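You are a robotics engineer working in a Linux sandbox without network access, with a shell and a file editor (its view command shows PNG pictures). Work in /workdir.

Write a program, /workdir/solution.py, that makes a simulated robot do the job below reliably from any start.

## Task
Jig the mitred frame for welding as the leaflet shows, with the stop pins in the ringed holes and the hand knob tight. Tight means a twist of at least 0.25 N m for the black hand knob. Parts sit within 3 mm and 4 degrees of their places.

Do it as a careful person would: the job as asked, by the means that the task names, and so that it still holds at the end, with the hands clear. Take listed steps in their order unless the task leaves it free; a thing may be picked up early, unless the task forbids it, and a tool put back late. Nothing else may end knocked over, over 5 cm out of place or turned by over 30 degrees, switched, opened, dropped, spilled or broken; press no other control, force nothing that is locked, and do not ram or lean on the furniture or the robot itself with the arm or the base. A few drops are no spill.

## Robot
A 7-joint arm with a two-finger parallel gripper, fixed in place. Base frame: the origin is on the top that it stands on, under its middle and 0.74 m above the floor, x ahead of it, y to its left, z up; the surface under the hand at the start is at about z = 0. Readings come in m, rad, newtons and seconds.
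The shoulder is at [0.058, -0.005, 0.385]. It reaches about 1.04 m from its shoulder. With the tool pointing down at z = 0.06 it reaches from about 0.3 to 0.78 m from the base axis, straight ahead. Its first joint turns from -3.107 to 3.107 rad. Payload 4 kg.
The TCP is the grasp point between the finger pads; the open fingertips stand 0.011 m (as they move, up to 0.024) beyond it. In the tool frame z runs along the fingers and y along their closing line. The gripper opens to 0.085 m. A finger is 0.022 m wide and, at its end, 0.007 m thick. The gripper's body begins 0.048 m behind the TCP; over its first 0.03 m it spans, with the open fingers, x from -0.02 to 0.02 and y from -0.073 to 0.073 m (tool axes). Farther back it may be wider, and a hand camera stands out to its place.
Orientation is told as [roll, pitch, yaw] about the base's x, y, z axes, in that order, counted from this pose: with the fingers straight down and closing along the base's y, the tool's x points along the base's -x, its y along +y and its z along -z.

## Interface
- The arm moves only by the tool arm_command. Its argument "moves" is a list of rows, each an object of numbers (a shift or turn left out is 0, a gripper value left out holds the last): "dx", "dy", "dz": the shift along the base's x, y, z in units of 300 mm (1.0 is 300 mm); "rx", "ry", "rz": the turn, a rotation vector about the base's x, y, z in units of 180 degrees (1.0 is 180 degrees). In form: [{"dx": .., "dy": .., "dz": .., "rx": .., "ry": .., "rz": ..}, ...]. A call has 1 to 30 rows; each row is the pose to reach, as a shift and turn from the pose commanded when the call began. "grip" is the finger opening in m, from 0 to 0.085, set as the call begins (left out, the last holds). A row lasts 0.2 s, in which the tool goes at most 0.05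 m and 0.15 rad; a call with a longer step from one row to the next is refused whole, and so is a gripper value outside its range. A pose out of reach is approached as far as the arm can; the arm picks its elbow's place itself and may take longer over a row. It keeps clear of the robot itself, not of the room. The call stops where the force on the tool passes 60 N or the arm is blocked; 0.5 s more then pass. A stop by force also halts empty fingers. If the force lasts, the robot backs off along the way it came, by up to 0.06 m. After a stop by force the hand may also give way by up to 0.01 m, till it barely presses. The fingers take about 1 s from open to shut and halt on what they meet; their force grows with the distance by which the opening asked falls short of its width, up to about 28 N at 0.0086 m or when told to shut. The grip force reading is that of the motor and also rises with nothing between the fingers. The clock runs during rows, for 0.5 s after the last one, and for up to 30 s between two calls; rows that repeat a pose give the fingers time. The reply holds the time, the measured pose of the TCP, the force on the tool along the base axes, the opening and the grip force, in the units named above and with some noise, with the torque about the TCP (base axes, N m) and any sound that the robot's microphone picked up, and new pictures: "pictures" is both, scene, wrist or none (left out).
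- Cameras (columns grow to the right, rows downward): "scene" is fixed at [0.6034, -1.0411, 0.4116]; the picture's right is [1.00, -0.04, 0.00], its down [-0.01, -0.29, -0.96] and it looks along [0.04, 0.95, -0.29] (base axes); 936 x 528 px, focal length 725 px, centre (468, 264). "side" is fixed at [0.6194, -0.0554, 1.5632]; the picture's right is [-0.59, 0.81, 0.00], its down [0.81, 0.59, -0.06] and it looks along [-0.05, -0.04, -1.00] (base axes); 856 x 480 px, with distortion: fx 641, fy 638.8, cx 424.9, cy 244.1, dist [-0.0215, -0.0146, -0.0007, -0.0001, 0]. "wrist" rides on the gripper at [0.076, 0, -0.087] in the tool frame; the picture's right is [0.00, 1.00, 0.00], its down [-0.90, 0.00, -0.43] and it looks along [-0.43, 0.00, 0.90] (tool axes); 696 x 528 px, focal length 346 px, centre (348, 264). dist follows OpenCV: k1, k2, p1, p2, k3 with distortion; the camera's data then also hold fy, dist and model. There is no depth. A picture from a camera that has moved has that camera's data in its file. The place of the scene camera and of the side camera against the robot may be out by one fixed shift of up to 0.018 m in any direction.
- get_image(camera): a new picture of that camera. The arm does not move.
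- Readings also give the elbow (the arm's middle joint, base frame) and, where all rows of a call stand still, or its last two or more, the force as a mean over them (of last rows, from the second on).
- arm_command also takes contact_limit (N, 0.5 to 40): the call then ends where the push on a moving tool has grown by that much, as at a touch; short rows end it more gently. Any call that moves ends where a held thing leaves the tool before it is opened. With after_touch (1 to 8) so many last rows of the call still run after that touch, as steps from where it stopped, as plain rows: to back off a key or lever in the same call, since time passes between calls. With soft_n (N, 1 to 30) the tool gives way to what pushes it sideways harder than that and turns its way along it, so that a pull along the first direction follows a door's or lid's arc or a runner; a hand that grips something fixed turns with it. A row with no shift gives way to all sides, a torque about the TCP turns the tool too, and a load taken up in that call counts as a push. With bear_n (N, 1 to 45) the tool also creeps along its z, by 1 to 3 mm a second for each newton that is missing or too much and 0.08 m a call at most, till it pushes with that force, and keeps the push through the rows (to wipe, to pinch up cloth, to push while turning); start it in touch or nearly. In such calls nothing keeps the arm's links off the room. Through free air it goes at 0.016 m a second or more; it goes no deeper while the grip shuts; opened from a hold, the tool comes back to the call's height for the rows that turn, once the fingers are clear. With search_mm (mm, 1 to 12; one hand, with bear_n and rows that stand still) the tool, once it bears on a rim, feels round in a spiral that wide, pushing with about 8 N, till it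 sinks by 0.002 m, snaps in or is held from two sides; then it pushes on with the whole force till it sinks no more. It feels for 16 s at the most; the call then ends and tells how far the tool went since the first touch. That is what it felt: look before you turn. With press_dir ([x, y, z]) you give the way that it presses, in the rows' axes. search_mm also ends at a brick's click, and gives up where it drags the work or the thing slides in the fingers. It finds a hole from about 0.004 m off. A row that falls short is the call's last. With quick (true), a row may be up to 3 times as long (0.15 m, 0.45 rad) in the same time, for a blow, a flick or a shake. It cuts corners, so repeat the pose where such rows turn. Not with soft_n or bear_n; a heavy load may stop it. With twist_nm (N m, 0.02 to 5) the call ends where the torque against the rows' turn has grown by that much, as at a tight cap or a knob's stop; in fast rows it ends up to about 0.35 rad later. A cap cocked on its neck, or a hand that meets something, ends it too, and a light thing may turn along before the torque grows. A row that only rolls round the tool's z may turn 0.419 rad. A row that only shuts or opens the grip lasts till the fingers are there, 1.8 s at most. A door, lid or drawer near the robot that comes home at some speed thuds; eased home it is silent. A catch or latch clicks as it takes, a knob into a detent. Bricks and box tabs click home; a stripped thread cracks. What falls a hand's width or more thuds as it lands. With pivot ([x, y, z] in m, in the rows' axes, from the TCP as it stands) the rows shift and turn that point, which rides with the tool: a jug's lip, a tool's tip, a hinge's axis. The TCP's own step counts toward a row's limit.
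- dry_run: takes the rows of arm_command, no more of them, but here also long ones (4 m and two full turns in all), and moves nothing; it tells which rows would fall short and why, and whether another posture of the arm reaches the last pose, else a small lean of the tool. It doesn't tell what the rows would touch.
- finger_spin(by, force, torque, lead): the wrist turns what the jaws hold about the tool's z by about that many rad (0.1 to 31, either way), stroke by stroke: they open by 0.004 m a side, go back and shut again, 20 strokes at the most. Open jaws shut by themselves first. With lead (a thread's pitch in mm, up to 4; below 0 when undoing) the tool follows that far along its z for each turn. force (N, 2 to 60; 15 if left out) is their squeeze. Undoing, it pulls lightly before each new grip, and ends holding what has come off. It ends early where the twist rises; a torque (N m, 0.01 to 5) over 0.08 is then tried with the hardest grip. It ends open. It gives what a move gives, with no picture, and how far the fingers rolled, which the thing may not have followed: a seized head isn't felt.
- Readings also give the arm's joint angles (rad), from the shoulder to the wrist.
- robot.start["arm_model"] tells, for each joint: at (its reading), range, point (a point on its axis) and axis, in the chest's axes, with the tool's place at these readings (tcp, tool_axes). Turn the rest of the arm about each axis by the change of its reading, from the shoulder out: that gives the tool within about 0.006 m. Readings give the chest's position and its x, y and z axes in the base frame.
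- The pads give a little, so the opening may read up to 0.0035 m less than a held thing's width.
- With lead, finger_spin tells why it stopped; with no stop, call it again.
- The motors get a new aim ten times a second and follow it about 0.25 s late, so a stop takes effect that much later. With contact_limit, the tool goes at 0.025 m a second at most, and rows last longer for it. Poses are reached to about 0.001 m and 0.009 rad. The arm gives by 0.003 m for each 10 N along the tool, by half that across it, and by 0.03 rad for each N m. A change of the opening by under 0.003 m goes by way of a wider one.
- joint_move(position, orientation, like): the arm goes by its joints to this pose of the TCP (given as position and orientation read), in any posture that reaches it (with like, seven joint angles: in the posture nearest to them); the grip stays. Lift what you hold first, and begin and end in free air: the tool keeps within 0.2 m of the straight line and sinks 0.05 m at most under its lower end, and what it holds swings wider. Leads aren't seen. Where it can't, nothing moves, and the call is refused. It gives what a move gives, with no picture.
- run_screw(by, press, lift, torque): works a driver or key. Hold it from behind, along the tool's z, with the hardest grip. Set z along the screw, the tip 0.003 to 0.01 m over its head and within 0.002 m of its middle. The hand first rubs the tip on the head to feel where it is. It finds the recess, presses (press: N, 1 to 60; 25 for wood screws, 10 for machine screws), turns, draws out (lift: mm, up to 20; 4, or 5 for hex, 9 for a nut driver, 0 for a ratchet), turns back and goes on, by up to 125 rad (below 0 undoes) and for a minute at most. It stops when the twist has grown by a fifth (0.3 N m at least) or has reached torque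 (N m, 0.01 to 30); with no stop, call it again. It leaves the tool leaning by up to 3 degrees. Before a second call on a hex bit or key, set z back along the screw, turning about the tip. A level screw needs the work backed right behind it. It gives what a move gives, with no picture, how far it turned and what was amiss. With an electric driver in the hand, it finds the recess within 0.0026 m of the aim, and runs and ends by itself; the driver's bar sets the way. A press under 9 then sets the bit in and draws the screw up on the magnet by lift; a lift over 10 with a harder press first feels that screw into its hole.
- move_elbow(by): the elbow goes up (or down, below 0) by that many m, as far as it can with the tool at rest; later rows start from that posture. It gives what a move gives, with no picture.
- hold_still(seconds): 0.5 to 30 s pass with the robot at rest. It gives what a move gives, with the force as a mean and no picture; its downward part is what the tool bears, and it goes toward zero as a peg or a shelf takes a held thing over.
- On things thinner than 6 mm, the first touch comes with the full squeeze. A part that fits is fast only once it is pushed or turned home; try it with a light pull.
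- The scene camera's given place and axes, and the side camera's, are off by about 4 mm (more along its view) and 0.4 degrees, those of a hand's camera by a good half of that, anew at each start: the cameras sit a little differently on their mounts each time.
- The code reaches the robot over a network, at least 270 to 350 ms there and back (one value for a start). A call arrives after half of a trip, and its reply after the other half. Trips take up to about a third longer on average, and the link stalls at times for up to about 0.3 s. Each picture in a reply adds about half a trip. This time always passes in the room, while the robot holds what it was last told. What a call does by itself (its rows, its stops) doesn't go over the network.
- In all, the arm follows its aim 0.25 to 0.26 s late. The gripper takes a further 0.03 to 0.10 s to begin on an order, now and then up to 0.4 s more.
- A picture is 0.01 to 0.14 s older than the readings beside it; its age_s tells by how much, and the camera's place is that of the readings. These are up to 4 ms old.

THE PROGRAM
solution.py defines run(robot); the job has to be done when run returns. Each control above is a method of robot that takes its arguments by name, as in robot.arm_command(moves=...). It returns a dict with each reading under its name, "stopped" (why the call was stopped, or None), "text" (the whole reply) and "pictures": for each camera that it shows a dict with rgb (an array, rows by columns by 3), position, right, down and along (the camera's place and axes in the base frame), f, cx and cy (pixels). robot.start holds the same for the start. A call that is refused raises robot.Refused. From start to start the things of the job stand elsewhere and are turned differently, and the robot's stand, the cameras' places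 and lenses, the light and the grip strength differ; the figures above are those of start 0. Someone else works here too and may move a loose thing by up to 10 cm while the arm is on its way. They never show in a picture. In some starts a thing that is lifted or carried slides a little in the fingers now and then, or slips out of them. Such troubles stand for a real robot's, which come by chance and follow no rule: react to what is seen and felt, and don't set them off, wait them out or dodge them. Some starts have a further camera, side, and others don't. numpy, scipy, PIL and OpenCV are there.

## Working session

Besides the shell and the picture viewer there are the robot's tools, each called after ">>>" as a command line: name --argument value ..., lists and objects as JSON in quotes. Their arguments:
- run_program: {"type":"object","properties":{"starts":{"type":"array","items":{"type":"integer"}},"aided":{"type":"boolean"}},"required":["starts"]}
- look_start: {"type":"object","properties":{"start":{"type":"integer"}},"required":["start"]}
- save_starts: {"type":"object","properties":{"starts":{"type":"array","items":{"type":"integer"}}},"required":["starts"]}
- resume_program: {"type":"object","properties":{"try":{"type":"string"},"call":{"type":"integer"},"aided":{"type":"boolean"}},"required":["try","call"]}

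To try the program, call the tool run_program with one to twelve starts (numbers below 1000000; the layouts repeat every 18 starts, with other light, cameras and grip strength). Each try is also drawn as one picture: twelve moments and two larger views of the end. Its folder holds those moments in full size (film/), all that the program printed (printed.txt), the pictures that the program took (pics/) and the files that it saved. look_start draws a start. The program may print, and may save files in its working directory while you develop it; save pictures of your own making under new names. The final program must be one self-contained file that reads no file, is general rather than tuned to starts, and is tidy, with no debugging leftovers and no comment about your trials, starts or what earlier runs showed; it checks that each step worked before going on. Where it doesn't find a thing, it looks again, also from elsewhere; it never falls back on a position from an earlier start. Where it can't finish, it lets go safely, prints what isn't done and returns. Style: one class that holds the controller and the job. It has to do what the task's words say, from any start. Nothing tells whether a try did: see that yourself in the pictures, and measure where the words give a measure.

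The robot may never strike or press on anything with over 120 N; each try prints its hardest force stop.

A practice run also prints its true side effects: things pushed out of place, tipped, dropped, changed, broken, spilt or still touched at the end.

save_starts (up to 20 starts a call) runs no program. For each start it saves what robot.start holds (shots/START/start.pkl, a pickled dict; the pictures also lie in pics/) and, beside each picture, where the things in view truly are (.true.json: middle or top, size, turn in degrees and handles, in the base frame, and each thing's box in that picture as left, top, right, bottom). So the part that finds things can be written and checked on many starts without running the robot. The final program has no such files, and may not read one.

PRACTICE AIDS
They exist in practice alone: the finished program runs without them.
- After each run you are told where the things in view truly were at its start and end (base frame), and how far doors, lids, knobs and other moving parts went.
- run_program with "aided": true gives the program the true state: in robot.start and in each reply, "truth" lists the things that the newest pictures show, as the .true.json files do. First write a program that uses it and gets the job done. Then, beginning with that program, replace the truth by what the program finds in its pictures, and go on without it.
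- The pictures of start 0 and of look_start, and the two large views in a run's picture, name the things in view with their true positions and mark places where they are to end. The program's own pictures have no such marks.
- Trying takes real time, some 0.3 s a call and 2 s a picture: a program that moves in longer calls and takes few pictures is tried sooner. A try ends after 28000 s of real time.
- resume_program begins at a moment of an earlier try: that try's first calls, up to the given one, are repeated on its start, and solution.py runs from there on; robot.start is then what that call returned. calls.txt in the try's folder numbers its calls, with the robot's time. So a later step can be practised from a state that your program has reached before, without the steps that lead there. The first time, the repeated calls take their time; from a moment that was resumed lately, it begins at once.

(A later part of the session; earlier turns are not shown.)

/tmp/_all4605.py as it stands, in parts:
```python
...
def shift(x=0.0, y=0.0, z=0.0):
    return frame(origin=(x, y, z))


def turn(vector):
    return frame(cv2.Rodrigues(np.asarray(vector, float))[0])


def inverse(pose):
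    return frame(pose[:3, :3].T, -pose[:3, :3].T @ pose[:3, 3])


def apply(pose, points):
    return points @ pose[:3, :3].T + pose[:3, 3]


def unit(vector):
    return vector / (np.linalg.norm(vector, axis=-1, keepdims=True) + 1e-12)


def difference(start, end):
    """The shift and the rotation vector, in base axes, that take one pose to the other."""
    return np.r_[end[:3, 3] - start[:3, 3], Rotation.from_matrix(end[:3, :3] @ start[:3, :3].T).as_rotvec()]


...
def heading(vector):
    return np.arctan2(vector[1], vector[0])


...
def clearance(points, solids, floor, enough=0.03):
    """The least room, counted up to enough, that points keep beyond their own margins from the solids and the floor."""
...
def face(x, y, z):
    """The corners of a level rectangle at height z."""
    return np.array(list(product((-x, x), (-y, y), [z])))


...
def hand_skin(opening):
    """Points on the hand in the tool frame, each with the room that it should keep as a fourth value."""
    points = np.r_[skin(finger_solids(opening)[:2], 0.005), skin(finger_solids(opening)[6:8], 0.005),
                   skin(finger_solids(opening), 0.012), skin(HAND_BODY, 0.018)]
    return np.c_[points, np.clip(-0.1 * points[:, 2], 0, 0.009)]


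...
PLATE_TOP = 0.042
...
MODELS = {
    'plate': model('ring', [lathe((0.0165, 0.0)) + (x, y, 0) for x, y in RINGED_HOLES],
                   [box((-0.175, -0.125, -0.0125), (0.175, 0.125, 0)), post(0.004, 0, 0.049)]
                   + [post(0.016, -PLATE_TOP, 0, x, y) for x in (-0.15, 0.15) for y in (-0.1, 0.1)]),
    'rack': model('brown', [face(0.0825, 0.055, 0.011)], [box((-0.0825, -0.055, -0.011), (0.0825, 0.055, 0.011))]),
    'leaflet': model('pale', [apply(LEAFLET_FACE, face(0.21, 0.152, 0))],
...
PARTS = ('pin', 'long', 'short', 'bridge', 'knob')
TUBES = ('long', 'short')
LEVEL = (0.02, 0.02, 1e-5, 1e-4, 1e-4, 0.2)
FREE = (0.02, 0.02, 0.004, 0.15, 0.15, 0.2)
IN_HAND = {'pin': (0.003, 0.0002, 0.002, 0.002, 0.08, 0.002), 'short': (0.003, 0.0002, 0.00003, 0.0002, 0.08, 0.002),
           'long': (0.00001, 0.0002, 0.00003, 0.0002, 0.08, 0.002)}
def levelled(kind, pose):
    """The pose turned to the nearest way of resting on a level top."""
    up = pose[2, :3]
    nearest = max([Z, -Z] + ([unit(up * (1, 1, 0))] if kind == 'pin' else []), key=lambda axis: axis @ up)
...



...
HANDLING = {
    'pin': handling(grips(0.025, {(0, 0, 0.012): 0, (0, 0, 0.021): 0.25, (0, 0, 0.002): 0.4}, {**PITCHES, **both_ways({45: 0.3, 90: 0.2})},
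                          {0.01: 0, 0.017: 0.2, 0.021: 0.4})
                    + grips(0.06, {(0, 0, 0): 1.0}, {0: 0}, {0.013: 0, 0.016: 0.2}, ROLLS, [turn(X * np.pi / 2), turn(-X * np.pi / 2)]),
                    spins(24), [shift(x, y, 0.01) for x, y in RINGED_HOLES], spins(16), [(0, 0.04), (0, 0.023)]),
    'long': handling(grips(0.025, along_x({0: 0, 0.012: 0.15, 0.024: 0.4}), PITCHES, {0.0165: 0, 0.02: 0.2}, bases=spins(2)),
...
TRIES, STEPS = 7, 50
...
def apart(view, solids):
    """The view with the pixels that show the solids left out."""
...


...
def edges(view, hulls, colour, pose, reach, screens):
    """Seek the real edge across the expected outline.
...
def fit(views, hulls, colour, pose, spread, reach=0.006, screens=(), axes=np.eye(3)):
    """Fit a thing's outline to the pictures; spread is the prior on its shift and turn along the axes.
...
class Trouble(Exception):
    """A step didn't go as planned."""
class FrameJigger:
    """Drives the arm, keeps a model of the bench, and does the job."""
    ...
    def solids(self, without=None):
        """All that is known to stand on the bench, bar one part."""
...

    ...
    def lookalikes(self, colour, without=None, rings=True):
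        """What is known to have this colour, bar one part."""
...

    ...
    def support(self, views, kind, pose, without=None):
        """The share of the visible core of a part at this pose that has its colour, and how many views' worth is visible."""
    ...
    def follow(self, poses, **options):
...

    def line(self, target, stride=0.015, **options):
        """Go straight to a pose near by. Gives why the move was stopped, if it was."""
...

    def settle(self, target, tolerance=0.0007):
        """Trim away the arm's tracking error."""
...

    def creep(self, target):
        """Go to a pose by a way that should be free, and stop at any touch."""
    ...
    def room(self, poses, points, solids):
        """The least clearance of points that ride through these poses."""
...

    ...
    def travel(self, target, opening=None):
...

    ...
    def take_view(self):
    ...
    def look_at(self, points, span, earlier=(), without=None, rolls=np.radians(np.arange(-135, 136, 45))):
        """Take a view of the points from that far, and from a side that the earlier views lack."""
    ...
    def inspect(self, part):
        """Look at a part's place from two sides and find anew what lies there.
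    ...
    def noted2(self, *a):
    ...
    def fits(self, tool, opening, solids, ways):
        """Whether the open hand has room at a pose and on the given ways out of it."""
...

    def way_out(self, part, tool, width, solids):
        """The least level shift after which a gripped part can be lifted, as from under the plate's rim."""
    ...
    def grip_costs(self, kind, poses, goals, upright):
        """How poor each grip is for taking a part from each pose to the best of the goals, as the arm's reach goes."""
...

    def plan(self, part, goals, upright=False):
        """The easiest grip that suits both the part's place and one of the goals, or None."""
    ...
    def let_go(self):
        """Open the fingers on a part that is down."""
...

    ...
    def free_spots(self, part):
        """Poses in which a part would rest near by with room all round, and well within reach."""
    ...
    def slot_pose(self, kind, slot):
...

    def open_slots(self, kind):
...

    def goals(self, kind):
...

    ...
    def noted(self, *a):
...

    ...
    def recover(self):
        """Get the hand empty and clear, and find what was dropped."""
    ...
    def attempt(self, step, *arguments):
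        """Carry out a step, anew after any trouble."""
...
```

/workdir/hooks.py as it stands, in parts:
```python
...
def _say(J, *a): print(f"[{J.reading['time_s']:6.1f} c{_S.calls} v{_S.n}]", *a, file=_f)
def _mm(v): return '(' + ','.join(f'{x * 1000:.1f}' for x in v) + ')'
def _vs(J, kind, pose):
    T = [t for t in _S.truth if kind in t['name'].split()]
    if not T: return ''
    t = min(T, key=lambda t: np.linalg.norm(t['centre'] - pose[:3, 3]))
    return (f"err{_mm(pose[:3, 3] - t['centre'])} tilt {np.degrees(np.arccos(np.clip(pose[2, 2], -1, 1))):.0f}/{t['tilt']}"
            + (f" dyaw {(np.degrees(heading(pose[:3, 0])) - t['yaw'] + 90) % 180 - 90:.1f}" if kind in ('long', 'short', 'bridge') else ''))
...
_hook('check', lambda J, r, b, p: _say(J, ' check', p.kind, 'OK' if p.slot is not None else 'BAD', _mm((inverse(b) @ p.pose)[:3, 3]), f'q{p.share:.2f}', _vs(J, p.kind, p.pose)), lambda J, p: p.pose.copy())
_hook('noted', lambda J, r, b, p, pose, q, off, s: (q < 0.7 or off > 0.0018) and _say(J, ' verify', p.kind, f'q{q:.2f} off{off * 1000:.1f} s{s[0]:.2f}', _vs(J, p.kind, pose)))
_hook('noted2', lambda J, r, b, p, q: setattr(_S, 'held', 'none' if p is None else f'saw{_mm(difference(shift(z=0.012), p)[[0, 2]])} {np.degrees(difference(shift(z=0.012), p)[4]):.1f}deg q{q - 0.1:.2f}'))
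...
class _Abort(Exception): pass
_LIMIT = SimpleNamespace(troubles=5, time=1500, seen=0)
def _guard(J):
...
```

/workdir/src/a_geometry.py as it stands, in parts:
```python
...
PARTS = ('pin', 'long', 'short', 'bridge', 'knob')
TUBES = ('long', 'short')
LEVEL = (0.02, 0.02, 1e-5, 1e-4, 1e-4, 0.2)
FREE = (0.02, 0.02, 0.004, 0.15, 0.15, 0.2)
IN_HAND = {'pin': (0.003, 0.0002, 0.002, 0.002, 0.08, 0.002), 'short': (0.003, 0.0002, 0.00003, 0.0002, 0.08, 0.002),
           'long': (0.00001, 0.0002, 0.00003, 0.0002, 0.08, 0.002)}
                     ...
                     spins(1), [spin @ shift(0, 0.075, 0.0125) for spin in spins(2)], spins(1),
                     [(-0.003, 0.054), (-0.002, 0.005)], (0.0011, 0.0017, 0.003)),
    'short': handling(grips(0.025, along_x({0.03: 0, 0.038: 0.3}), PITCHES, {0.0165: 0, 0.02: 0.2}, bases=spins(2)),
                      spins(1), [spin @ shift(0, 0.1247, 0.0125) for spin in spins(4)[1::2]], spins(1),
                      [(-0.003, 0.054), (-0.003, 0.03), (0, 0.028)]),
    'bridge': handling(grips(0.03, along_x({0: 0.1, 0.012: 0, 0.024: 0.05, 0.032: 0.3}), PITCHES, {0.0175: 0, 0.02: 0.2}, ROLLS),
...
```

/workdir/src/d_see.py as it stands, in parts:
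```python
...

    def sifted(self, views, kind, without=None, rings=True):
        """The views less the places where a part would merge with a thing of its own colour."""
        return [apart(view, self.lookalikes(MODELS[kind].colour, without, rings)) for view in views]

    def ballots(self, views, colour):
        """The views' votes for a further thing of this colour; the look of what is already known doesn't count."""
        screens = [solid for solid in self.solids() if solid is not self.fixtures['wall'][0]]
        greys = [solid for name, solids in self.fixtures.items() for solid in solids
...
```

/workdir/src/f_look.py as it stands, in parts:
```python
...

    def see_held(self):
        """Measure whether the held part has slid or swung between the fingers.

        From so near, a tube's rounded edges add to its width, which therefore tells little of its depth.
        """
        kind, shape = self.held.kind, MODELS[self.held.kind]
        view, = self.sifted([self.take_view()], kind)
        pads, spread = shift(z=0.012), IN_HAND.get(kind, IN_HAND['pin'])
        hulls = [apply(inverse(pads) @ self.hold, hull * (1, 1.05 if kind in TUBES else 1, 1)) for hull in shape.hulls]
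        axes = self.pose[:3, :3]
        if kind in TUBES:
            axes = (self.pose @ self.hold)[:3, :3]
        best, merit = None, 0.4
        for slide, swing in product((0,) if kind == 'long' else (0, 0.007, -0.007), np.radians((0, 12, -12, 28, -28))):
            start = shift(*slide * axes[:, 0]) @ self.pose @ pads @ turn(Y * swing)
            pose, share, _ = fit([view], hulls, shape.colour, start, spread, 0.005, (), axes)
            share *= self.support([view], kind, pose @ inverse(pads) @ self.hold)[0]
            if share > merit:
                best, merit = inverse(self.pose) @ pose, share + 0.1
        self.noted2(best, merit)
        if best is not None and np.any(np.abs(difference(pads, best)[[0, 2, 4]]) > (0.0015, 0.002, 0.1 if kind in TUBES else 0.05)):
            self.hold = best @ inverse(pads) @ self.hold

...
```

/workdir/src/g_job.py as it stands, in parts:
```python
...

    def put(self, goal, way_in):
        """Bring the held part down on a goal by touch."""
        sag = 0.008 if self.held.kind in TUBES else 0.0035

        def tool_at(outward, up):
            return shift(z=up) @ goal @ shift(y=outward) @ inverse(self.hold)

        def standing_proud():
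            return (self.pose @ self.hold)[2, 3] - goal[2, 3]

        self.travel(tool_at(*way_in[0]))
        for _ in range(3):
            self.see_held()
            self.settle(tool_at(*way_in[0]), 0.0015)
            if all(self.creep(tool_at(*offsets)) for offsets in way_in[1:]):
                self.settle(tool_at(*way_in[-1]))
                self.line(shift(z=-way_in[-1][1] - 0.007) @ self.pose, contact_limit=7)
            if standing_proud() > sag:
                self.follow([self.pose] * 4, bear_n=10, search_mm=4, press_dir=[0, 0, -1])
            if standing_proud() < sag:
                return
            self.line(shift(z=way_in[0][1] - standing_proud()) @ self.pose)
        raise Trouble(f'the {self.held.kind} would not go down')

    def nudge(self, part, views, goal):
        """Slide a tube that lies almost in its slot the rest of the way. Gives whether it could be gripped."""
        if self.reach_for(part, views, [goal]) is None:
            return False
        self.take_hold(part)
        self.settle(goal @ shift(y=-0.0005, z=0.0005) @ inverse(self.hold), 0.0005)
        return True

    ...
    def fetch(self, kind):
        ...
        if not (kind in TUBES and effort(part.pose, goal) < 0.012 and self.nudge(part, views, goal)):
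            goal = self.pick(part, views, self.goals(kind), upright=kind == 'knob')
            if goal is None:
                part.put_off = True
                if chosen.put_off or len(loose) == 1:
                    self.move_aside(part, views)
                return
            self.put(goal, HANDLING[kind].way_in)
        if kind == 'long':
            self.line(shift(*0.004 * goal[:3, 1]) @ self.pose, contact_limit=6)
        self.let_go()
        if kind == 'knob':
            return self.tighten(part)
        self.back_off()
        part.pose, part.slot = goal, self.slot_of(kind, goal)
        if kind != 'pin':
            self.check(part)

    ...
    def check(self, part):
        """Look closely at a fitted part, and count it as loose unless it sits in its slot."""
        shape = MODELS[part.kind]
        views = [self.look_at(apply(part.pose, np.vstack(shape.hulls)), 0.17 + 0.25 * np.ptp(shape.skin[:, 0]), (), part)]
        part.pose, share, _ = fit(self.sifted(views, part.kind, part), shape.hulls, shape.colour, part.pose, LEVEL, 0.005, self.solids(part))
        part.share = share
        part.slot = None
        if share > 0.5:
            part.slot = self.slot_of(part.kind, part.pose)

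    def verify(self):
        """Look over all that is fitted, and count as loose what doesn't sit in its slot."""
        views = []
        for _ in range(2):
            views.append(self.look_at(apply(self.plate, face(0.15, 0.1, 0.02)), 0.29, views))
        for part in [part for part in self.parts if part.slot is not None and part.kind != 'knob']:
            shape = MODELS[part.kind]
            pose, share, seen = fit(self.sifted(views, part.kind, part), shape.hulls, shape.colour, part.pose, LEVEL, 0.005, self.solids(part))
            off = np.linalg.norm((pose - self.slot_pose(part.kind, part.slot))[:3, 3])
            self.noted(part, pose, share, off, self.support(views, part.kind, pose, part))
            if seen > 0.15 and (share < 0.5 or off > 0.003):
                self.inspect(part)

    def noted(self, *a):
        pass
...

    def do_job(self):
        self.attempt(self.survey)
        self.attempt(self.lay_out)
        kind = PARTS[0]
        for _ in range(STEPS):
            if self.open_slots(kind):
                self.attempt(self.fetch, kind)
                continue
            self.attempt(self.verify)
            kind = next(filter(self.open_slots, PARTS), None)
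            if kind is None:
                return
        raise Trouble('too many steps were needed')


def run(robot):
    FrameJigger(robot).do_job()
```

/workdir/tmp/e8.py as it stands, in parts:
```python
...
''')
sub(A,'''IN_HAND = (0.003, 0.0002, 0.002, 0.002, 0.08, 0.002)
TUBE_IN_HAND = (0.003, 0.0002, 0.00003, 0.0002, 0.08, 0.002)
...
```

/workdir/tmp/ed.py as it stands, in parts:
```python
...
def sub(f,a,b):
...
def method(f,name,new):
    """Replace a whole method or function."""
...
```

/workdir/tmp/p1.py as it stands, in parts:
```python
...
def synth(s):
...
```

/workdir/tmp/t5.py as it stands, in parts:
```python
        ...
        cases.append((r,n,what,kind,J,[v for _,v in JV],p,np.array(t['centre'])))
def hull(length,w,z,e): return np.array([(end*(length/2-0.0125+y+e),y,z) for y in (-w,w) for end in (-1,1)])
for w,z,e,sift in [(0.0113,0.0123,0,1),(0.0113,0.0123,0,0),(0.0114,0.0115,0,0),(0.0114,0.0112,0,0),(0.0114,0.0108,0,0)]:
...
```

View /workdir/tmp/o.png

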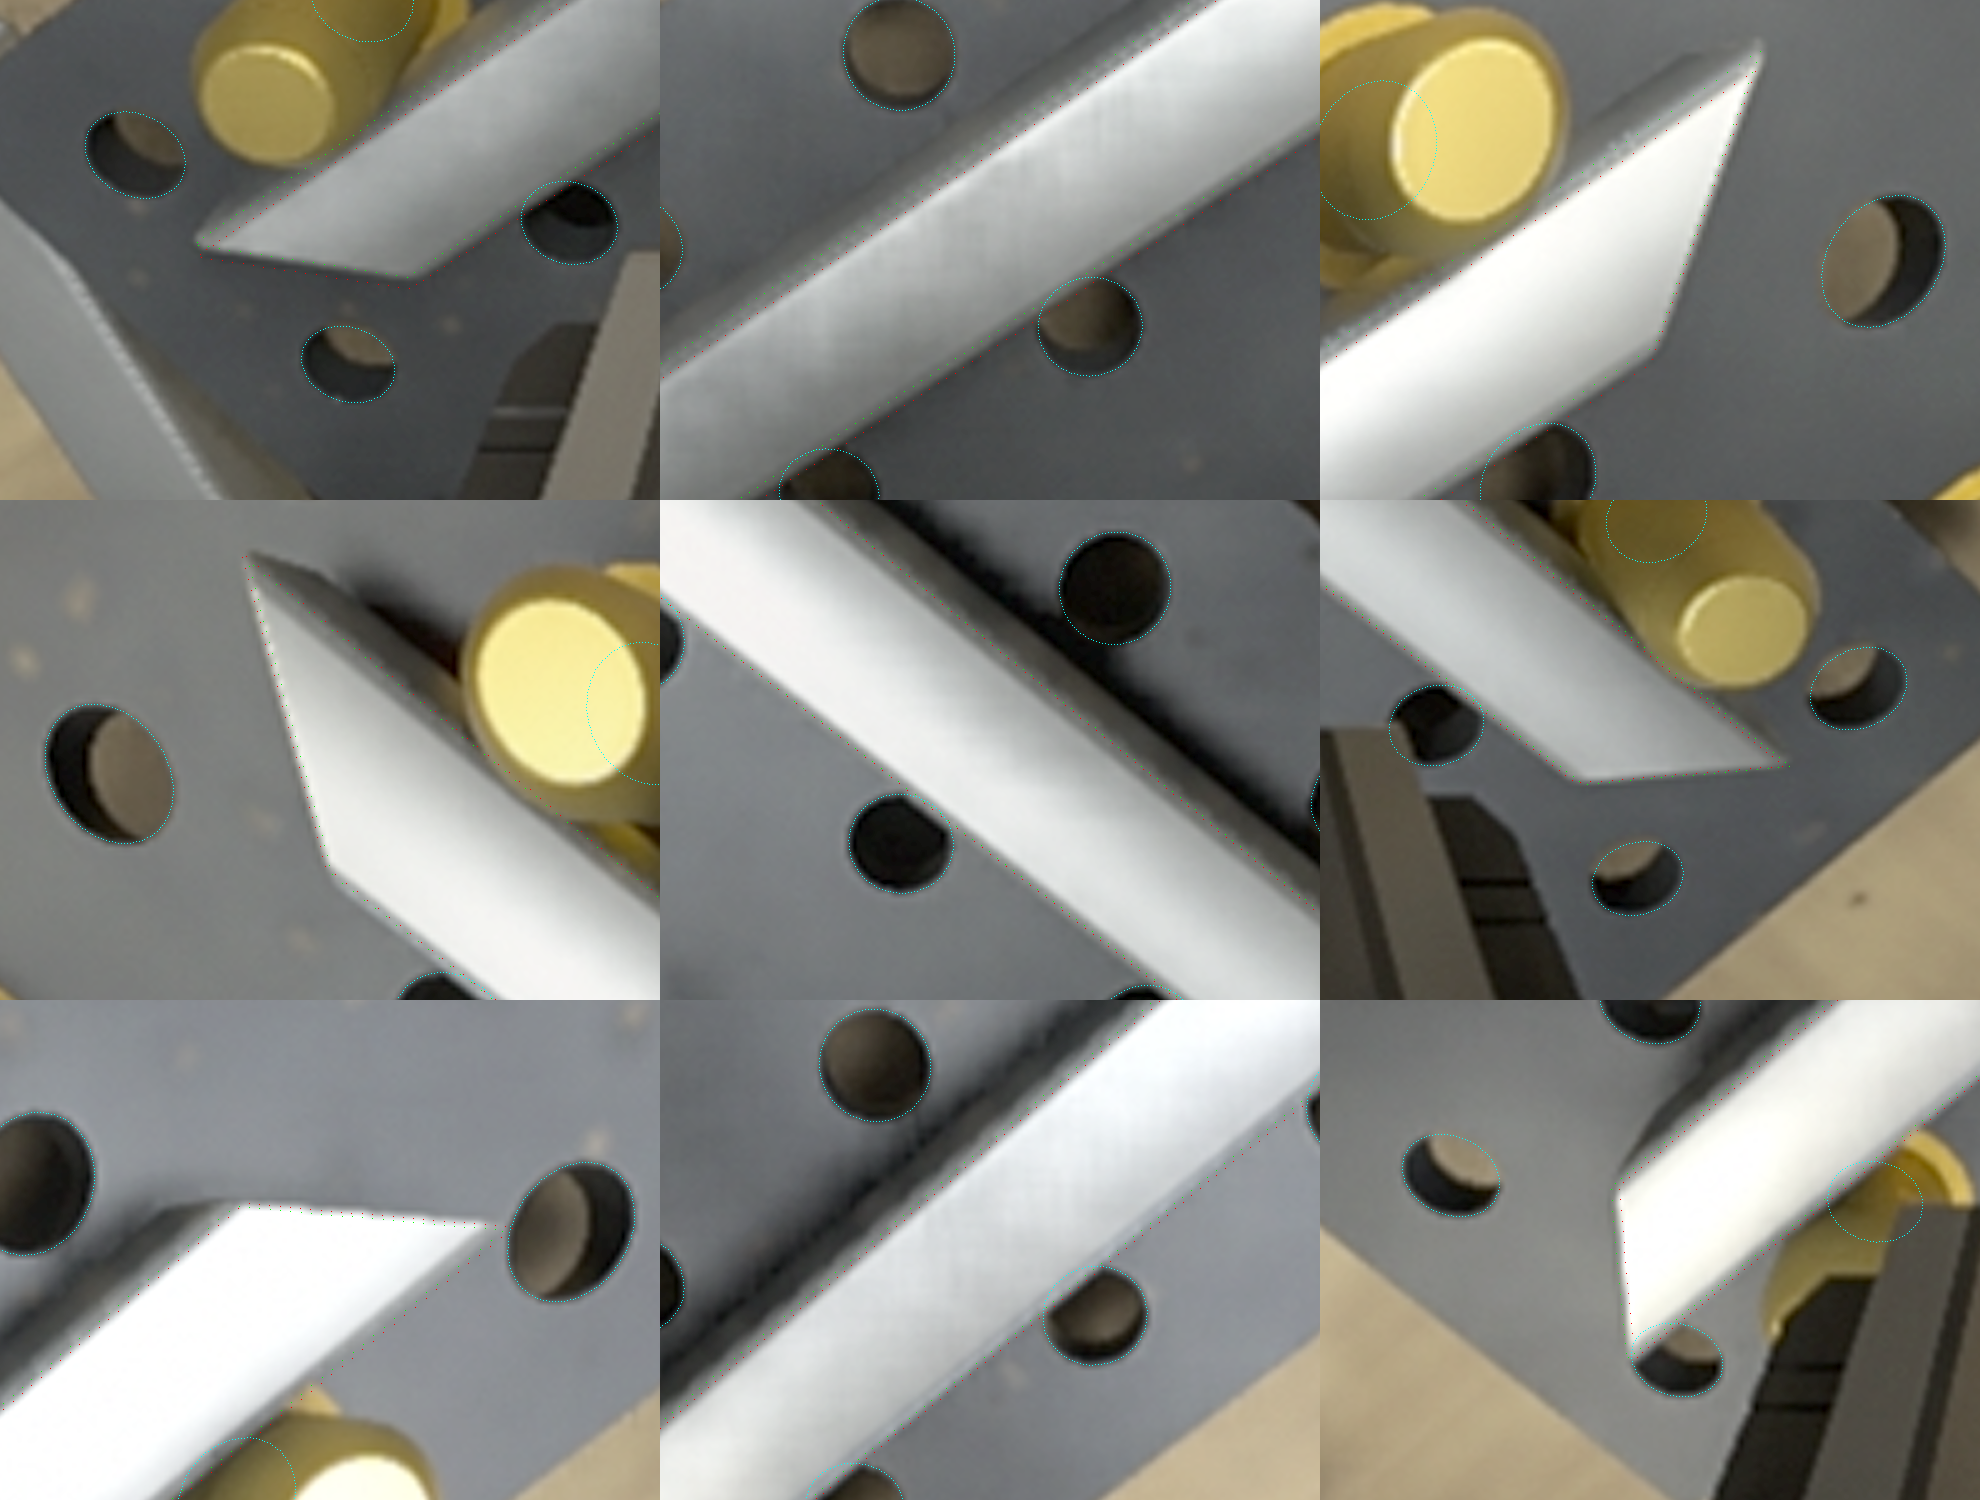

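```bash
cd /workdir/tmp; python3 - <<'EOF'
s=open('t5.py').read()
s=s[:s.index('def hull')]
s+='''
def mitres(V,kind,pose,screens,hidden_only=False):
    F=[edges(v,MODELS[kind].hulls,'steel',pose,0.003,screens) for v in V]
    if hidden_only:
        for v,f in zip(V,F):
            loc=apply(inverse(pose),f[0]); n=np.c_[np.sign(loc[:,0]),-np.ones(len(loc)),0*loc[:,0]]/2**.5
            ray=unit(apply(inverse(pose),v.eye[:3,3])-loc); f[2][(ray*n).sum(1)>hidden_only]=np.nan
    pts,dirs,miss,grain=(np.concatenate([f[i] for f in F]) for i in range(4))
    loc=apply(inverse(pose),pts); ok=(np.abs(loc[:,1])<0.008)&np.isfinite(miss)
    along=miss/(dirs@pose[:3,0])
    return [np.median(along[ok&(loc[:,0]*e>0)]) if (ok&(loc[:,0]*e>0)).sum()>3 else np.nan for e in (1,-1)]
for ho in (False,0.1):
    res={}
    for r,n,what,kind,J,V,p,c in cases:
        start=levelled(kind,p.pose); start[2,3]=J.table+0.0125+(PLATE_TOP if c[2]>0.04 else 0)
        pose,q,_=fit(V,MODELS[kind].hulls,'steel',start,LEVEL,0.005,J.solids(p))
        u=mitres(V,kind,pose,J.solids(p),ho)
        e=(pose[:3,3]-c)@pose[:3,:2]*1000
        res.setdefault((what,kind),[]).append((e[0],e[0]+np.mean(u)*1000,e[1],e[1]-(u[0]-u[1])*500))
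        if what=='check' and not ho: print(r,n,kind,np.round(res[what,kind][-1],1),round(np.degrees(heading((inverse(J.plate)@pose)[:3,0])+0.7)%90-np.degrees(0.7),2))
    for k,v in sorted(res.items()):
        v=np.array(v); print('  ',k,len(v),np.isnan(v[:,1]).sum(),'rms',np.sqrt(np.nanmean(v**2,0)).round(2),'max',np.nanmax(np.abs(v),0).round(1),'mean',np.nanmean(v,0).round(2))
'''
open('t7.py','w').write(s)
EOF
python3 t7.py
```

```text
013_start21 56 long [-1.  -0.8  0.6  0.2] 0.06
013_start21 61 long [-0.  -0.1  0.1  0.1] -0.07
013_start21 65 long [ 0.1  0.3 -0.1  0.1] 0.06
013_start21 72 short [ 1.7  0.1 -0.7  0.8] 0.37
013_start21 86 short [-0.1 -0.1  0.7  0.8] -0.15
013_start22 45 long [-1.2  0.2 -1.7 -0.3] 0.05
013_start22 52 long [-1.  -1.1 -0.1  0. ] -0.2
013_start22 56 long [-0.7 -0.8 -0.1 -0. ] -0.26
013_start22 60 long [-0.8 -0.9 -0.1  0. ] -0.23
013_start22 67 short [0.3 nan 0.1 nan] 0.13
013_start22 80 short [-1.1 -0.9 -0.7 -0.4] -0.11
012_start21 53 long [-0.9 -0.8  1.1  0.8] 1.05
012_start21 59 long [-0.9 -0.7  0.6  0.4] -1.61
012_start21 64 long [-0.7 -0.5  0.  -0.3] 1.47
012_start21 77 long [-0.5 -0.4  0.2 -0. ] -0.3
012_start21 83 long [-1.2 -1.   0.6  0.3] -0.25
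012_start21 88 long [ 0.  -0.   0.5  0.6] 0.09
012_start21 93 long [-0.6 -0.5  0.3  0.5] -0.44
012_start21 98 long [0.4 0.4 0.5 0.5] 0.11
012_start21 103 long [-1.  -0.8  0.2  0.4] 0.03
012_start22 44 long [-1.2 -0.  -1.5 -0.3] -1.1
   ('check', 'long') 17 0 rms [0.8 0.7 0.7 0.4] max [1.2 1.1 1.7 0.8] mean [-0.7 -0.5  0.1  0.2]
   ('check', 'short') 4 1 rms [1.  0.5 0.6 0.7] max [1.7 0.9 0.7 0.8] mean [ 0.2 -0.3 -0.1  0.4]
   ('inspect', 'long') 20 0 rms [0.8 0.5 0.7 0.5] max [1.6 1.1 1.5 0.8] mean [ 0.1 -0.1 -0.3  0.2]
   ('inspect', 'short') 8 1 rms [0.9 0.6 0.6 0.5] max [1.5 1.2 1.2 1. ] mean [ 0.2  0.1 -0.4  0.4]
   ('plan', 'long') 19 0 rms [0.8 0.5 0.8 0.5] max [1.5 1.1 1.5 0.8] mean [-0.4 -0.2 -0.2  0.2]
   ('plan', 'short') 7 0 rms [0.8 0.7 0.3 0.4] max [1.6 1.1 0.5 0.9] mean [-0.1 -0.2 -0.1  0.3]
   ('check', 'long') 17 0 rms [0.8 0.7 0.7 0.4] max [1.2 1.1 1.7 0.8] mean [-0.7 -0.5  0.1  0.2]
   ('check', 'short') 4 1 rms [1.  0.5 0.6 0.7] max [1.7 0.9 0.7 0.8] mean [ 0.2 -0.3 -0.1  0.4]
   ('inspect', 'long') 20 0 rms [0.8 0.5 0.7 0.5] max [1.6 1.1 1.5 0.8] mean [ 0.1 -0.1 -0.3  0.2]
   ('inspect', 'short') 8 1 rms [0.9 0.6 0.6 0.6] max [1.5 1.2 1.2 1. ] mean [ 0.2  0.1 -0.4  0.4]
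   ('plan', 'long') 19 0 rms [0.8 0.5 0.8 0.5] max [1.5 1.1 1.5 0.8] mean [-0.4 -0.2 -0.2  0.2]
   ('plan', 'short') 7 0 rms [0.8 0.7 0.3 0.6] max [1.6 1.1 0.5 1. ] mean [-0.1 -0.3 -0.1  0.5]
```

```bash
cd /workdir/tmp; cat > e10.py <<'EOF'
from ed import *
method(F,'see_held','''
    def see_held(self):
        """Measure whether the held part has slid or swung between the fingers."""
        kind, shape, pads = self.held.kind, MODELS[self.held.kind], shift(z=0.012)
        view, = self.sifted([self.take_view()], kind)
        hulls = [apply(inverse(pads) @ self.hold, hull) for hull in shape.hulls]
        best, merit = None, 0.4
        for slide, swing in product((0, 0.007, -0.007), np.radians((0, 12, -12, 28, -28))):
            start = self.pose @ pads @ shift(slide) @ turn(Y * swing)
            pose, share, _ = fit([view], hulls, shape.colour, start, IN_HAND, 0.005, (), self.pose[:3, :3])
            share *= self.support([view], kind, pose @ inverse(pads) @ self.hold)[0]
            if share > merit:
                best, merit = inverse(self.pose) @ pose, share + 0.1
        self.noted2(best, merit)
        if best is not None and np.any(np.abs(difference(pads, best)[[0, 2, 4]]) > (0.0015, 0.002, 0.05)):
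            self.hold = best @ inverse(pads) @ self.hold
''')
s=open(A).read(); i=s.index("IN_HAND = {"); j=s.index("\n\n",i)
open(A,'w').write(s[:i]+"IN_HAND = (0.003, 0.0002, 0.002, 0.002, 0.08, 0.002)"+s[j:])
sub(A,"TUBES = ('long', 'short')\n","TUBES = ('long', 'short')\nSEEN_IN_HAND = ('pin', 'bridge')\n")
sub(A,"[(-0.003, 0.054), (-0.002, 0.005)], (0.0011, 0.0017, 0.003))","[(-0.003, 0.054), (-0.002, 0.005), (0, 0.003)], (0.0011, 0.0012, 0.003))")
sub(A,"[(-0.003, 0.054), (-0.003, 0.03), (0, 0.028)])","[(0, 0.054), (0, 0.044)], (0.0014, 0.0014, 0.003))")
open(B,'a').write('''

def by_mitres(views, hulls, pose, screens):
    """A tube's pose moved onto its two mitred ends, which show more sharply than its rounded sides."""
    found = [edges(view, hulls, 'steel', pose, 0.003, screens) for view in views]
    points, directions, misses = (np.concatenate([one[i] for one in found]) for i in range(3))
    x, y, _ = apply(inverse(pose), points).T
    ends = [(x * end > 0) & (np.abs(y) < 0.008) & np.isfinite(misses) for end in (1, -1)]
    if min(map(np.sum, ends)) < 4:
        return pose
    front, back = (np.median(misses[end] / (directions[end] @ pose[:3, 0])) for end in ends)
    return pose @ shift((front + back) / 2, (back - front) / 2)
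''')
method(D,'sifted','''
    def sifted(self, views, kind, without=None, rings=True):
        """The views less the places where a part would merge with a thing of its own colour. Tubes keep a dark seam."""
        if kind in TUBES:
            return views
        return [apart(view, self.lookalikes(MODELS[kind].colour, without, rings)) for view in views]
''')
method(D,'measure','''
    def measure_flat(self, views, kind, pose, screens):
        """Fit a part without changing its height or tilt."""
        shape = MODELS[kind]
        pose, share, seen = fit(views, shape.hulls, shape.colour, pose, LEVEL, 0.005, screens)
        return by_mitres(views, shape.hulls, pose, screens) if kind in TUBES else pose, share, seen

    def measure(self, views, kind, pose, screens, reach=0.007):
        """Fit a part as lying flat on what is under it, unless a tilted pose suits the pictures clearly better."""
        shape = MODELS[kind]
        free = fit(views, shape.hulls, shape.colour, pose, FREE, reach, screens)
        flat = levelled(kind, free[0])
        tilted = np.ptp(apply(free[0], shape.core) - apply(flat, shape.core), axis=0).max() > 0.004
        lowest = apply(flat, shape.skin)[:, 2].min() - self.table
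        floor = min(shape.floors, key=lambda z: abs(z - lowest))
        flat = self.measure_flat(views, kind, shift(z=floor - lowest) @ flat, screens)
        sunk = apply(free[0], shape.skin)[:, 2].min() < self.table - 0.005
        return free if flat[1] < 0.7 and free[1] > flat[1] + (0.15 if tilted else 0.3) and not sunk else flat
''')
method(G,'put','''
    def put(self, goal, way_in):
        """Bring the held part down on a goal by touch."""
        kind = self.held.kind
        sag = 0.008 if kind in TUBES else 0.0035

        def tool_at(outward, up):
            return shift(z=up) @ goal @ shift(y=outward) @ inverse(self.hold)

        def standing_proud():
            return (self.pose @ self.hold)[2, 3] - goal[2, 3]

        self.travel(tool_at(*way_in[0]))
        for _ in range(3 if kind in SEEN_IN_HAND else 1):
            if kind in SEEN_IN_HAND:
                self.see_held()
            self.settle(tool_at(*way_in[0]), 0.0015)
            if all(self.creep(tool_at(*offsets)) for offsets in way_in[1:]):
                self.settle(tool_at(*way_in[-1]), 0.0005)
                self.line(shift(z=-way_in[-1][1] - 0.007) @ self.pose, contact_limit=7)
            if standing_proud() > sag and kind not in TUBES:
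                self.follow([self.pose] * 4, bear_n=10, search_mm=4, press_dir=[0, 0, -1])
            if standing_proud() < sag:
                return
            self.line(shift(z=way_in[0][1] - standing_proud()) @ self.pose)
        raise Trouble(f'the {kind} would not go down')
''')
sub(G,'''        if kind == 'long':
            self.line(shift(*0.004 * goal[:3, 1]) @ self.pose, contact_limit=6)
''','')
sub(G,"self.settle(goal @ shift(y=-0.0005, z=0.0005) @ inverse(self.hold), 0.0005)","self.settle(goal @ shift(y=-0.0003, z=0.0005) @ inverse(self.hold), 0.0004)")
sub(G,"part.pose, share, _ = fit(self.sifted(views, part.kind, part), shape.hulls, shape.colour, part.pose, LEVEL, 0.005, self.solids(part))",
      "part.pose, share, _ = self.measure_flat(self.sifted(views, part.kind, part), part.kind, part.pose, self.solids(part))")
method(G,'verify','''
    def verify(self):
        """Look over all that is fitted, and look closely at whatever seems not to sit in its slot."""
        views = []
        for _ in range(2):
            views.append(self.look_at(apply(self.plate, face(0.15, 0.1, 0.02)), 0.27, views))
        for part in [part for part in self.parts if part.slot is not None]:
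            pose, share, seen = self.measure_flat(self.sifted(views, part.kind, part), part.kind, part.pose, self.solids(part))
            off = np.abs(apply(inverse(self.slot_pose(part.kind, part.slot)), pose[:3, 3]))
            self.noted(part, pose, share, off, self.support(views, part.kind, pose, part))
            slack = 1.3 if self.open_slots('bridge') else 2.2
            if seen > 0.15 and (share < 0.4 or np.any(off > np.multiply(slack, HANDLING[part.kind].leeway))):
                self.inspect(part)
''')
sub(G,"""            self.see_held()
            self.held.pose""","""            if self.held.kind in SEEN_IN_HAND:
                self.see_held()
            self.held.pose""")
method(G,'do_job','''
    def do_job(self):
        self.attempt(self.survey)
        self.attempt(self.lay_out)
        kind = PARTS[0]
        for _ in range(STEPS):
            if not self.open_slots('knob'):
                return
            if self.open_slots(kind):
                self.attempt(self.fetch, kind)
            else:
                self.attempt(self.verify)
                kind = next(filter(self.open_slots, PARTS))
        raise Trouble('too many steps were needed')

    def withdraw(self):
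        """Leave the hand empty and well above the bench."""
        with suppress(Trouble):
            self.recover()
        with suppress(Trouble):
            if self.held:
                self.line(shift(z=-0.25) @ self.pose, contact_limit=5)
                self.let_go()
            self.creep(shift(z=0.03) @ self.pose)
            self.line(shift(z=max(0.25 - self.pose[2, 3], 0)) @ self.pose, 0.03)

    def run(self):
        try:
            self.do_job()
        except Trouble as trouble:
            print(f'Giving up: {trouble}.')
        self.withdraw()
        undone = [f'{len(self.open_slots(kind))} {kind}' for kind in PARTS if self.open_slots(kind)]
        print(f'Not fitted: {", ".join(undone)}.' if undone else 'The frame is jigged and the knob is tight.')
''')
sub(G,"FrameJigger(robot).do_job()","FrameJigger(robot).run()")
sub(H,"""(q < 0.7 or off > 0.0018) and _say(J, ' verify', p.kind, f'q{q:.2f} off{off * 1000:.1f} s{s[0]:.2f}', _vs(J, p.kind, pose)))""",
 """(0 < q < 0.55 or p.kind in TUBES and len(J.open_slots('short')) + len(J.open_slots('bridge')) == 1) and _say(J, ' verify', p.kind, f'q{q:.2f} off{_mm(off)} s{s[0]:.2f}', _vs(J, p.kind, pose)))""")
sub(H,"""    return (f"err{_mm(pose[:3, 3] - t['centre'])} tilt""","""    return (f"err{_mm((pose[:3, 3] - t['centre']) @ (pose[:3, :3] if kind in TUBES else np.eye(3)))} tilt""")
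sub(H,"_LIMIT = SimpleNamespace(troubles=5, time=1500, seen=0)","_LIMIT = SimpleNamespace(troubles=6, time=2000, seen=0)")
EOF
python3 e10.py; cd ..; python3 build.py; cat tmp/p1.py; cat dv.py
```

```text
1469 lines
import sys; sys.path.insert(0,'/workdir')
from dv import *
globals().update(load())
from truth import things
START=pickle.load(open('/workdir/shots/0/start.pkl','rb'))
class Fake:
    start=START
    class Refused(Exception): pass
    def dry_run(s,moves): return {}
def mk(kind,pose): return SimpleNamespace(kind=kind,pose=pose,slot=None,lost=False,put_off=False,dragged=False,share=1)
def put_at(J,pose):
    J.reading=dict(J.reading,position=pose[:3,3].tolist(),orientation=Rotation.from_matrix((pose@DOWN)[:3,:3]).as_euler('xyz').tolist(),width=0.04)
def synth(s):
    J=FrameJigger(Fake()); T=things(s); tp=lambda t: shift(*t['centre'])@turn(Z*np.radians(t['yaw']))
    b=[t for t in T if 'bridge' in t['name']][0]; yaw=np.radians(-45 if b['yaw']>-60 else -90)
    J.plate=shift(*b['centre'][:2],0.042)@turn(Z*yaw)@shift(0.35,0.075)
    if s==0: J.plate=shift(0.456,0.003,0.042)@turn(Z*yaw)
    base=J.plate@shift(z=-0.042)
    J.fixtures['plate']=placed(J.plate,MODELS['plate'].solids); J.fixtures['rack']=placed(base@shift(-0.298,0.06,0.011),MODELS['rack'].solids)
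    lf=[t for t in T if 'leaf' in t['name']]
    L=(shift(*lf[0]['centre'][:2])@turn(Z*np.radians(lf[0]['yaw']))) if lf else base@shift(0,0.3)
    J.fixtures['leaflet']=placed(L,MODELS['leaflet'].solids); J.fixtures['wall']=placed(base,[box((-1.5,0.43,0),(1.5,0.7,1.2))])
    J.bench=cv2.convexHull(np.float32(apply(base,face(0.7,0.43,0))[:,:2]))[:,0]
    for t in T:
        for k in PARTS:
            if k in t['name'] and not (k=='pin' and 'pin' not in t['name'].split()):
                p=tp(t)@turn(-X*np.radians(t['tilt']))
                if k in('long','short'): p[2,3]=0.0125
                J.parts.append(mk(k,p))
                if k=='bridge': J.fixtures['cradle']=placed(p,CRADLE)
    put_at(J,from_polar(0,0.35,0.2,0,0,0))
    return J
if __name__=='__main__':
  for s in map(int,sys.argv[1:]):
    J=synth(s); o=[]; t0=time.time()
    for kind in PARTS:
        how=HANDLING[kind]; todo=[p for p in J.parts if p.kind==kind]
        while todo:
            part=todo.pop(0); t=time.time()
            goals=[J.slot_pose(kind,sl)@sp for sl in J.open_slots(kind) for sp in how.slot_turns]
            plan=J.plan(part,goals,kind=='knob'); tag=''
            if plan is None and todo and not part.put_off: part.put_off=True; todo.append(part); continue
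            if plan is None:
                tag='R'; plan=J.plan(part,J.free_spots(part))
            if plan is None: o.append(f'{kind}:NONE'); sl=J.open_slots(kind)[0]
            else:
                lean=np.degrees(np.arccos(-plan.tool[2,2])); g=inverse(plan.start)@plan.tool
                sl=min(J.open_slots(kind),key=lambda sl:np.linalg.norm((J.slot_pose(kind,sl)-plan.goal)[:3,3]))
                if lean>1 or tag or plan.slide.any() or plan.opening-plan.width<0.017: o.append(f"{kind}:{tag}(lean{lean:.0f} w{plan.width*1000:.0f} gap{(plan.opening-plan.width)*500:.1f} sl{np.linalg.norm(plan.slide)*1000:.0f} {time.time()-t:.1f}s)")
            part.slot=sl; part.pose=J.slot_pose(kind,sl)
    print(s,f'{time.time()-t0:.0f}s',' '.join(o))
import sys,pickle,time,glob,numpy as np
sys.path.insert(0,'/workdir')
from mont import mont
np.set_printoptions(suppress=True,linewidth=200,precision=1)
def source(parts='abcdefghij'): return ''.join(open(f).read() for f in sorted(glob.glob('/workdir/src/*.py')) if f.split('/')[-1][0] in parts)
def load(parts='abcdefghij'):
    import os
    g={}; s=source(parts); f=f'/tmp/_all{os.getpid()}.py'; open(f,'w').write(s); exec(compile(s,f,'exec'),g)
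    return g
```

```bash
cd /workdir/tmp; time python3 p1.py 0 1 2 3 4 5 6 7 8 9 10 11 12 13 14 15 16 17 2>&1 | cut -c1-420
```

```text
0 2s pin:(lean23 w25 gap9.0 sl0 0.0s) pin:NONE long:NONE short:(lean7 w25 gap9.0 sl0 0.0s) bridge:(lean12 w30 gap6.0 sl5 0.3s) knob:R(lean9 w41 gap9.0 sl5 0.5s)
1 1s pin:(lean14 w25 gap9.0 sl0 0.2s) pin:(lean7 w25 gap9.0 sl0 0.0s) long:NONE bridge:(lean12 w30 gap9.0 sl5 0.2s)
2 2s pin:(lean7 w25 gap9.0 sl0 0.0s) pin:(lean14 w25 gap9.0 sl0 0.0s) pin:(lean7 w25 gap9.0 sl0 0.0s) long:(lean35 w25 gap9.0 sl0 0.0s) short:NONE bridge:(lean12 w30 gap9.0 sl5 0.2s)
3 0s pin:(lean14 w25 gap9.0 sl0 0.0s) long:(lean14 w25 gap9.0 sl0 0.0s) short:R(lean0 w25 gap9.0 sl0 0.1s) bridge:(lean0 w30 gap9.0 sl5 0.0s)
4 1s pin:(lean14 w25 gap9.0 sl0 0.0s) pin:(lean7 w25 gap9.0 sl0 0.0s) short:(lean28 w25 gap3.5 sl0 0.1s)
5 1s pin:(lean7 w25 gap9.0 sl0 0.0s) pin:NONE long:(lean14 w25 gap9.0 sl0 0.0s) short:(lean0 w25 gap6.0 sl0 0.0s) bridge:(lean7 w30 gap9.0 sl22 0.3s)
6 3s pin:(lean45 w25 gap9.0 sl0 0.1s) pin:(lean14 w25 gap9.0 sl0 0.0s) short:NONE bridge:(lean0 w30 gap9.0 sl5 0.0s) knob:R(lean7 w41 gap9.0 sl12 0.2s)
7 1s pin:(lean45 w25 gap9.0 sl0 0.0s) pin:(lean7 w25 gap9.0 sl0 0.1s) pin:(lean14 w25 gap9.0 sl0 0.0s) long:(lean7 w25 gap9.0 sl0 0.0s) short:(lean7 w25 gap6.0 sl12 0.1s) bridge:(lean21 w30 gap9.0 sl0 0.0s) knob:R(lean35 w41 gap9.0 sl0 0.2s)
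8 1s pin:(lean14 w25 gap9.0 sl0 0.0s) pin:(lean14 w25 gap9.0 sl0 0.1s) short:(lean14 w25 gap9.0 sl0 0.0s) knob:R(lean7 w41 gap9.0 sl0 0.1s)
9 2s pin:(lean23 w25 gap9.0 sl0 0.0s) pin:(lean14 w25 gap9.0 sl0 0.0s) bridge:(lean0 w30 gap9.0 sl5 0.0s) knob:NONE
10 0s pin:(lean28 w25 gap9.0 sl0 0.0s) knob:R(lean7 w41 gap9.0 sl0 0.1s)
11 1s pin:NONE long:(lean7 w25 gap9.0 sl0 0.0s) long:NONE short:(lean7 w25 gap3.5 sl0 0.2s) bridge:(lean12 w30 gap9.0 sl5 0.2s)
12 1s pin:(lean7 w25 gap9.0 sl0 0.0s) long:NONE bridge:(lean21 w30 gap9.0 sl0 0.0s)
13 1s long:NONE short:(lean0 w25 gap9.0 sl22 0.1s) bridge:(lean9 w30 gap9.0 sl0 0.0s)
14 0s pin:(lean21 w25 gap9.0 sl0 0.0s) pin:(lean0 w25 gap9.0 sl5 0.1s) pin:(lean14 w25 gap9.0 sl0 0.0s) long:(lean7 w25 gap9.0 sl0 0.0s) bridge:(lean0 w30 gap9.0 sl5 0.0s)
15 1s pin:(lean0 w25 gap9.0 sl5 0.1s) pin:(lean14 w25 gap9.0 sl0 0.2s) bridge:(lean0 w30 gap9.0 sl5 0.0s) knob:R(lean21 w41 gap9.0 sl0 0.1s)
16 1s pin:(lean7 w25 gap9.0 sl0 0.0s) long:(lean7 w25 gap9.0 sl0 0.0s) short:(lean0 w25 gap9.0 sl5 0.0s) short:NONE bridge:(lean12 w30 gap9.0 sl5 0.2s) knob:R(lean15 w41 gap9.0 sl0 0.1s)
17 1s pin:(lean7 w25 gap9.0 sl0 0.0s) pin:(lean7 w25 gap9.0 sl0 0.0s) long:NONE bridge:(lean35 w30 gap3.5 sl12 1.1s)
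real	0m19.615s
user	0m19.695s
sys	0m0.108s
```

View /workdir/start0/pics/000_side.png

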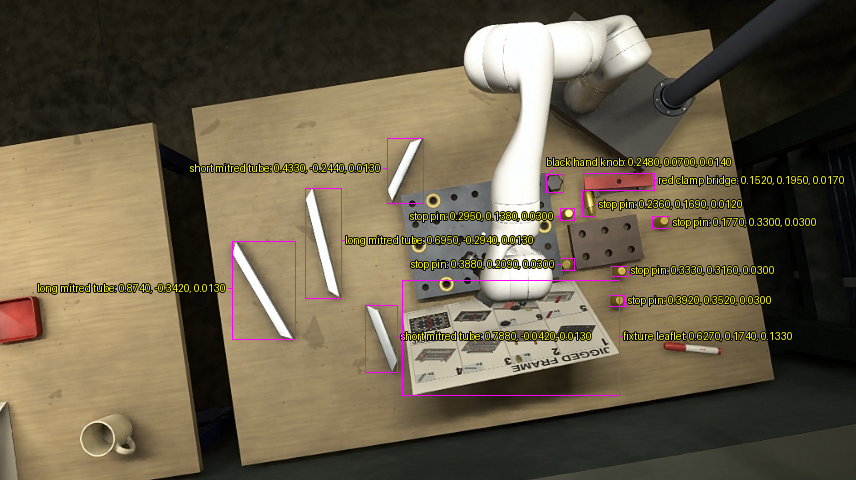

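```bash
cd /workdir/tmp; cat > p5.py <<'EOF'
from p1 import *
import collections
for s in (0,5,11):
    J=synth(s)
    for part in [p for p in J.parts if p.kind=='pin']:
        if J.plan(part,J.goals('pin')) is None and J.plan(part,J.free_spots(part)) is None:
            solids=J.solids(part); own=np.insert(MODELS['pin'].skin,3,0,1)
            print(s,apply(inverse(J.plate),part.pose[:3,3])*1000,(inverse(J.plate)@part.pose)[:3,2],'near',sorted((round(J.room([part.pose],own,[so])*1000,1),tuple((so[1]*1000).round())) for so in solids)[:4])
            how=HANDLING['pin']; starts=part.pose@how.turns; costs,pc=J.grip_costs('pin',starts,J.free_spots(part),False); c=collections.Counter()
            for st,g in zip(*np.unravel_index(np.argsort(costs,None)[:np.isfinite(costs).sum()],costs.shape)):
                tool,width=starts[st]@how.tools[g],how.widths[g]; op=width+2*how.gaps[g]
                if not J.fits(tool,op,solids,[-tool[:3,2]]): c['fits']+=1
                elif not J.room([tool],hand_skin(width),solids)>0.0012: c['shut']+=1
                elif J.way_out(part,tool,width,solids) is None: c['way']+=1
                else: c['ok']+=1
            print(c)
EOF
python3 p5.py
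```

```text
0 [-272.9  -38.2  -30. ] [ 0.1 -1.   0. ] near [(np.float64(-0.3), (np.float64(4.0), np.float64(4.0), np.float64(24.0))), (np.float64(-0.3), (np.float64(8.0), np.float64(8.0), np.float64(10.0))), (np.float64(-0.3), (np.float64(8.0), np.float64(8.0), np.float64(10.0))), (np.float64(-0.3), (np.float64(8.0), np.float64(8.0), np.float64(10.0)))]
Counter({'fits': 162})
5 [-190.2   -7.1  -29. ] [ 0.1 -1.   0. ] near [(np.float64(0.7), (np.float64(4.0), np.float64(4.0), np.float64(24.0))), (np.float64(0.7), (np.float64(8.0), np.float64(8.0), np.float64(10.0))), (np.float64(0.7), (np.float64(8.0), np.float64(8.0), np.float64(10.0))), (np.float64(0.7), (np.float64(8.0), np.float64(8.0), np.float64(10.0)))]
Counter({'fits': 156})
11 [-214.9  -40.4  -30. ] [ 0.1 -1.   0. ] near [(np.float64(-0.3), (np.float64(4.0), np.float64(4.0), np.float64(24.0))), (np.float64(-0.3), (np.float64(8.0), np.float64(8.0), np.float64(10.0))), (np.float64(-0.3), (np.float64(8.0), np.float64(8.0), np.float64(10.0))), (np.float64(-0.3), (np.float64(8.0), np.float64(8.0), np.float64(10.0)))]
Counter({'fits': 162})
```

```bash
cd /workdir/tmp; cat > p5.py <<'EOF'
from p1 import *
import collections
for s in (0,5,11):
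    J=synth(s)
    for part in [p for p in J.parts if p.kind=='pin']:
        if J.plan(part,J.goals('pin')) is None and J.plan(part,J.free_spots(part)) is None:
            solids=J.solids(part); own=np.insert(MODELS['pin'].skin,3,0,1)
            print(s,apply(inverse(J.plate),part.pose[:3,3])*1000,(inverse(J.plate)@part.pose)[:3,2])
            how=HANDLING['pin']; starts=part.pose@how.turns; costs,pc=J.grip_costs('pin',starts,J.free_spots(part),False); out=[]
            for st,g in zip(*np.unravel_index(np.argsort(costs,None)[:np.isfinite(costs).sum()],costs.shape)):
                tool,width=starts[st]@how.tools[g],how.widths[g]; op=width+2*how.gaps[g]; P=hand_skin(round(op,3)); P=np.c_[apply(tool,P[:,:3]),P[:,3]]
                r=[clearance(P,[so],-1) for so in solids]; i=np.argmin(r)
                out.append((round(min(r[i],clearance(P,[],0))*1000,1),round(clearance(P,[],0)*1000,1),round(op*1000),how.tools[g][:3,3]*1000,round(np.degrees(np.arccos(-tool[2,2]))),apply(inverse(J.plate),solids[i][0][:3,3])*1000))
            for w in (0,1):
                for o in sorted([o for o in out if (o[2]>50)==w],key=lambda o:-o[0])[:3]: print('   ',o)
EOF
python3 p5.py | sed 's/np.float64//g; s/array//g'
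```

```text
0 [-272.9  -38.2  -30. ] [ 0.1 -1.   0. ]
    ((-4.1), (5.5), 67, ([  0., -16.,   0.]), 30, ([-350.7,  -79.2,  -25. ]))
    ((-4.2), (-0.8), 67, ([  0. , -12.9,   1.4]), 31, ([-298.,   60.,  -31.]))
    ((-4.4), (-4.4), 67, ([  0. , -12.7,   2.7]), 32, ([-350.7,  -79.2,  -25. ]))
5 [-190.2   -7.1  -29. ] [ 0.1 -1.   0. ]
    ((-1.1), (0.5), 67, ([  0. , -12.7,  -2.7]), 12, ([ 0. ,  0. , -6.2]))
    ((-1.1), (3.4), 67, ([  0. , -15.7,  -3.3]), 12, ([ 0. ,  0. , -6.2]))
    ((-1.4), (4.3), 72, ([  0. , -15.7,  -3.3]), 12, ([ 0. ,  0. , -6.2]))
11 [-214.9  -40.4  -30. ] [ 0.1 -1.   0. ]
    ((0.0), (5.0), 72, ([  0. , -15.9,   1.7]), 16, ([-298.,   60.,  -31.]))
    ((-0.2), (6.8), 78, ([  0. , -15.9,   1.7]), 16, ([-298.,   60.,  -31.]))
    ((-0.5), (4.0), 78, ([  0. , -12.9,   1.4]), 16, ([-298.,   60.,  -31.]))
```

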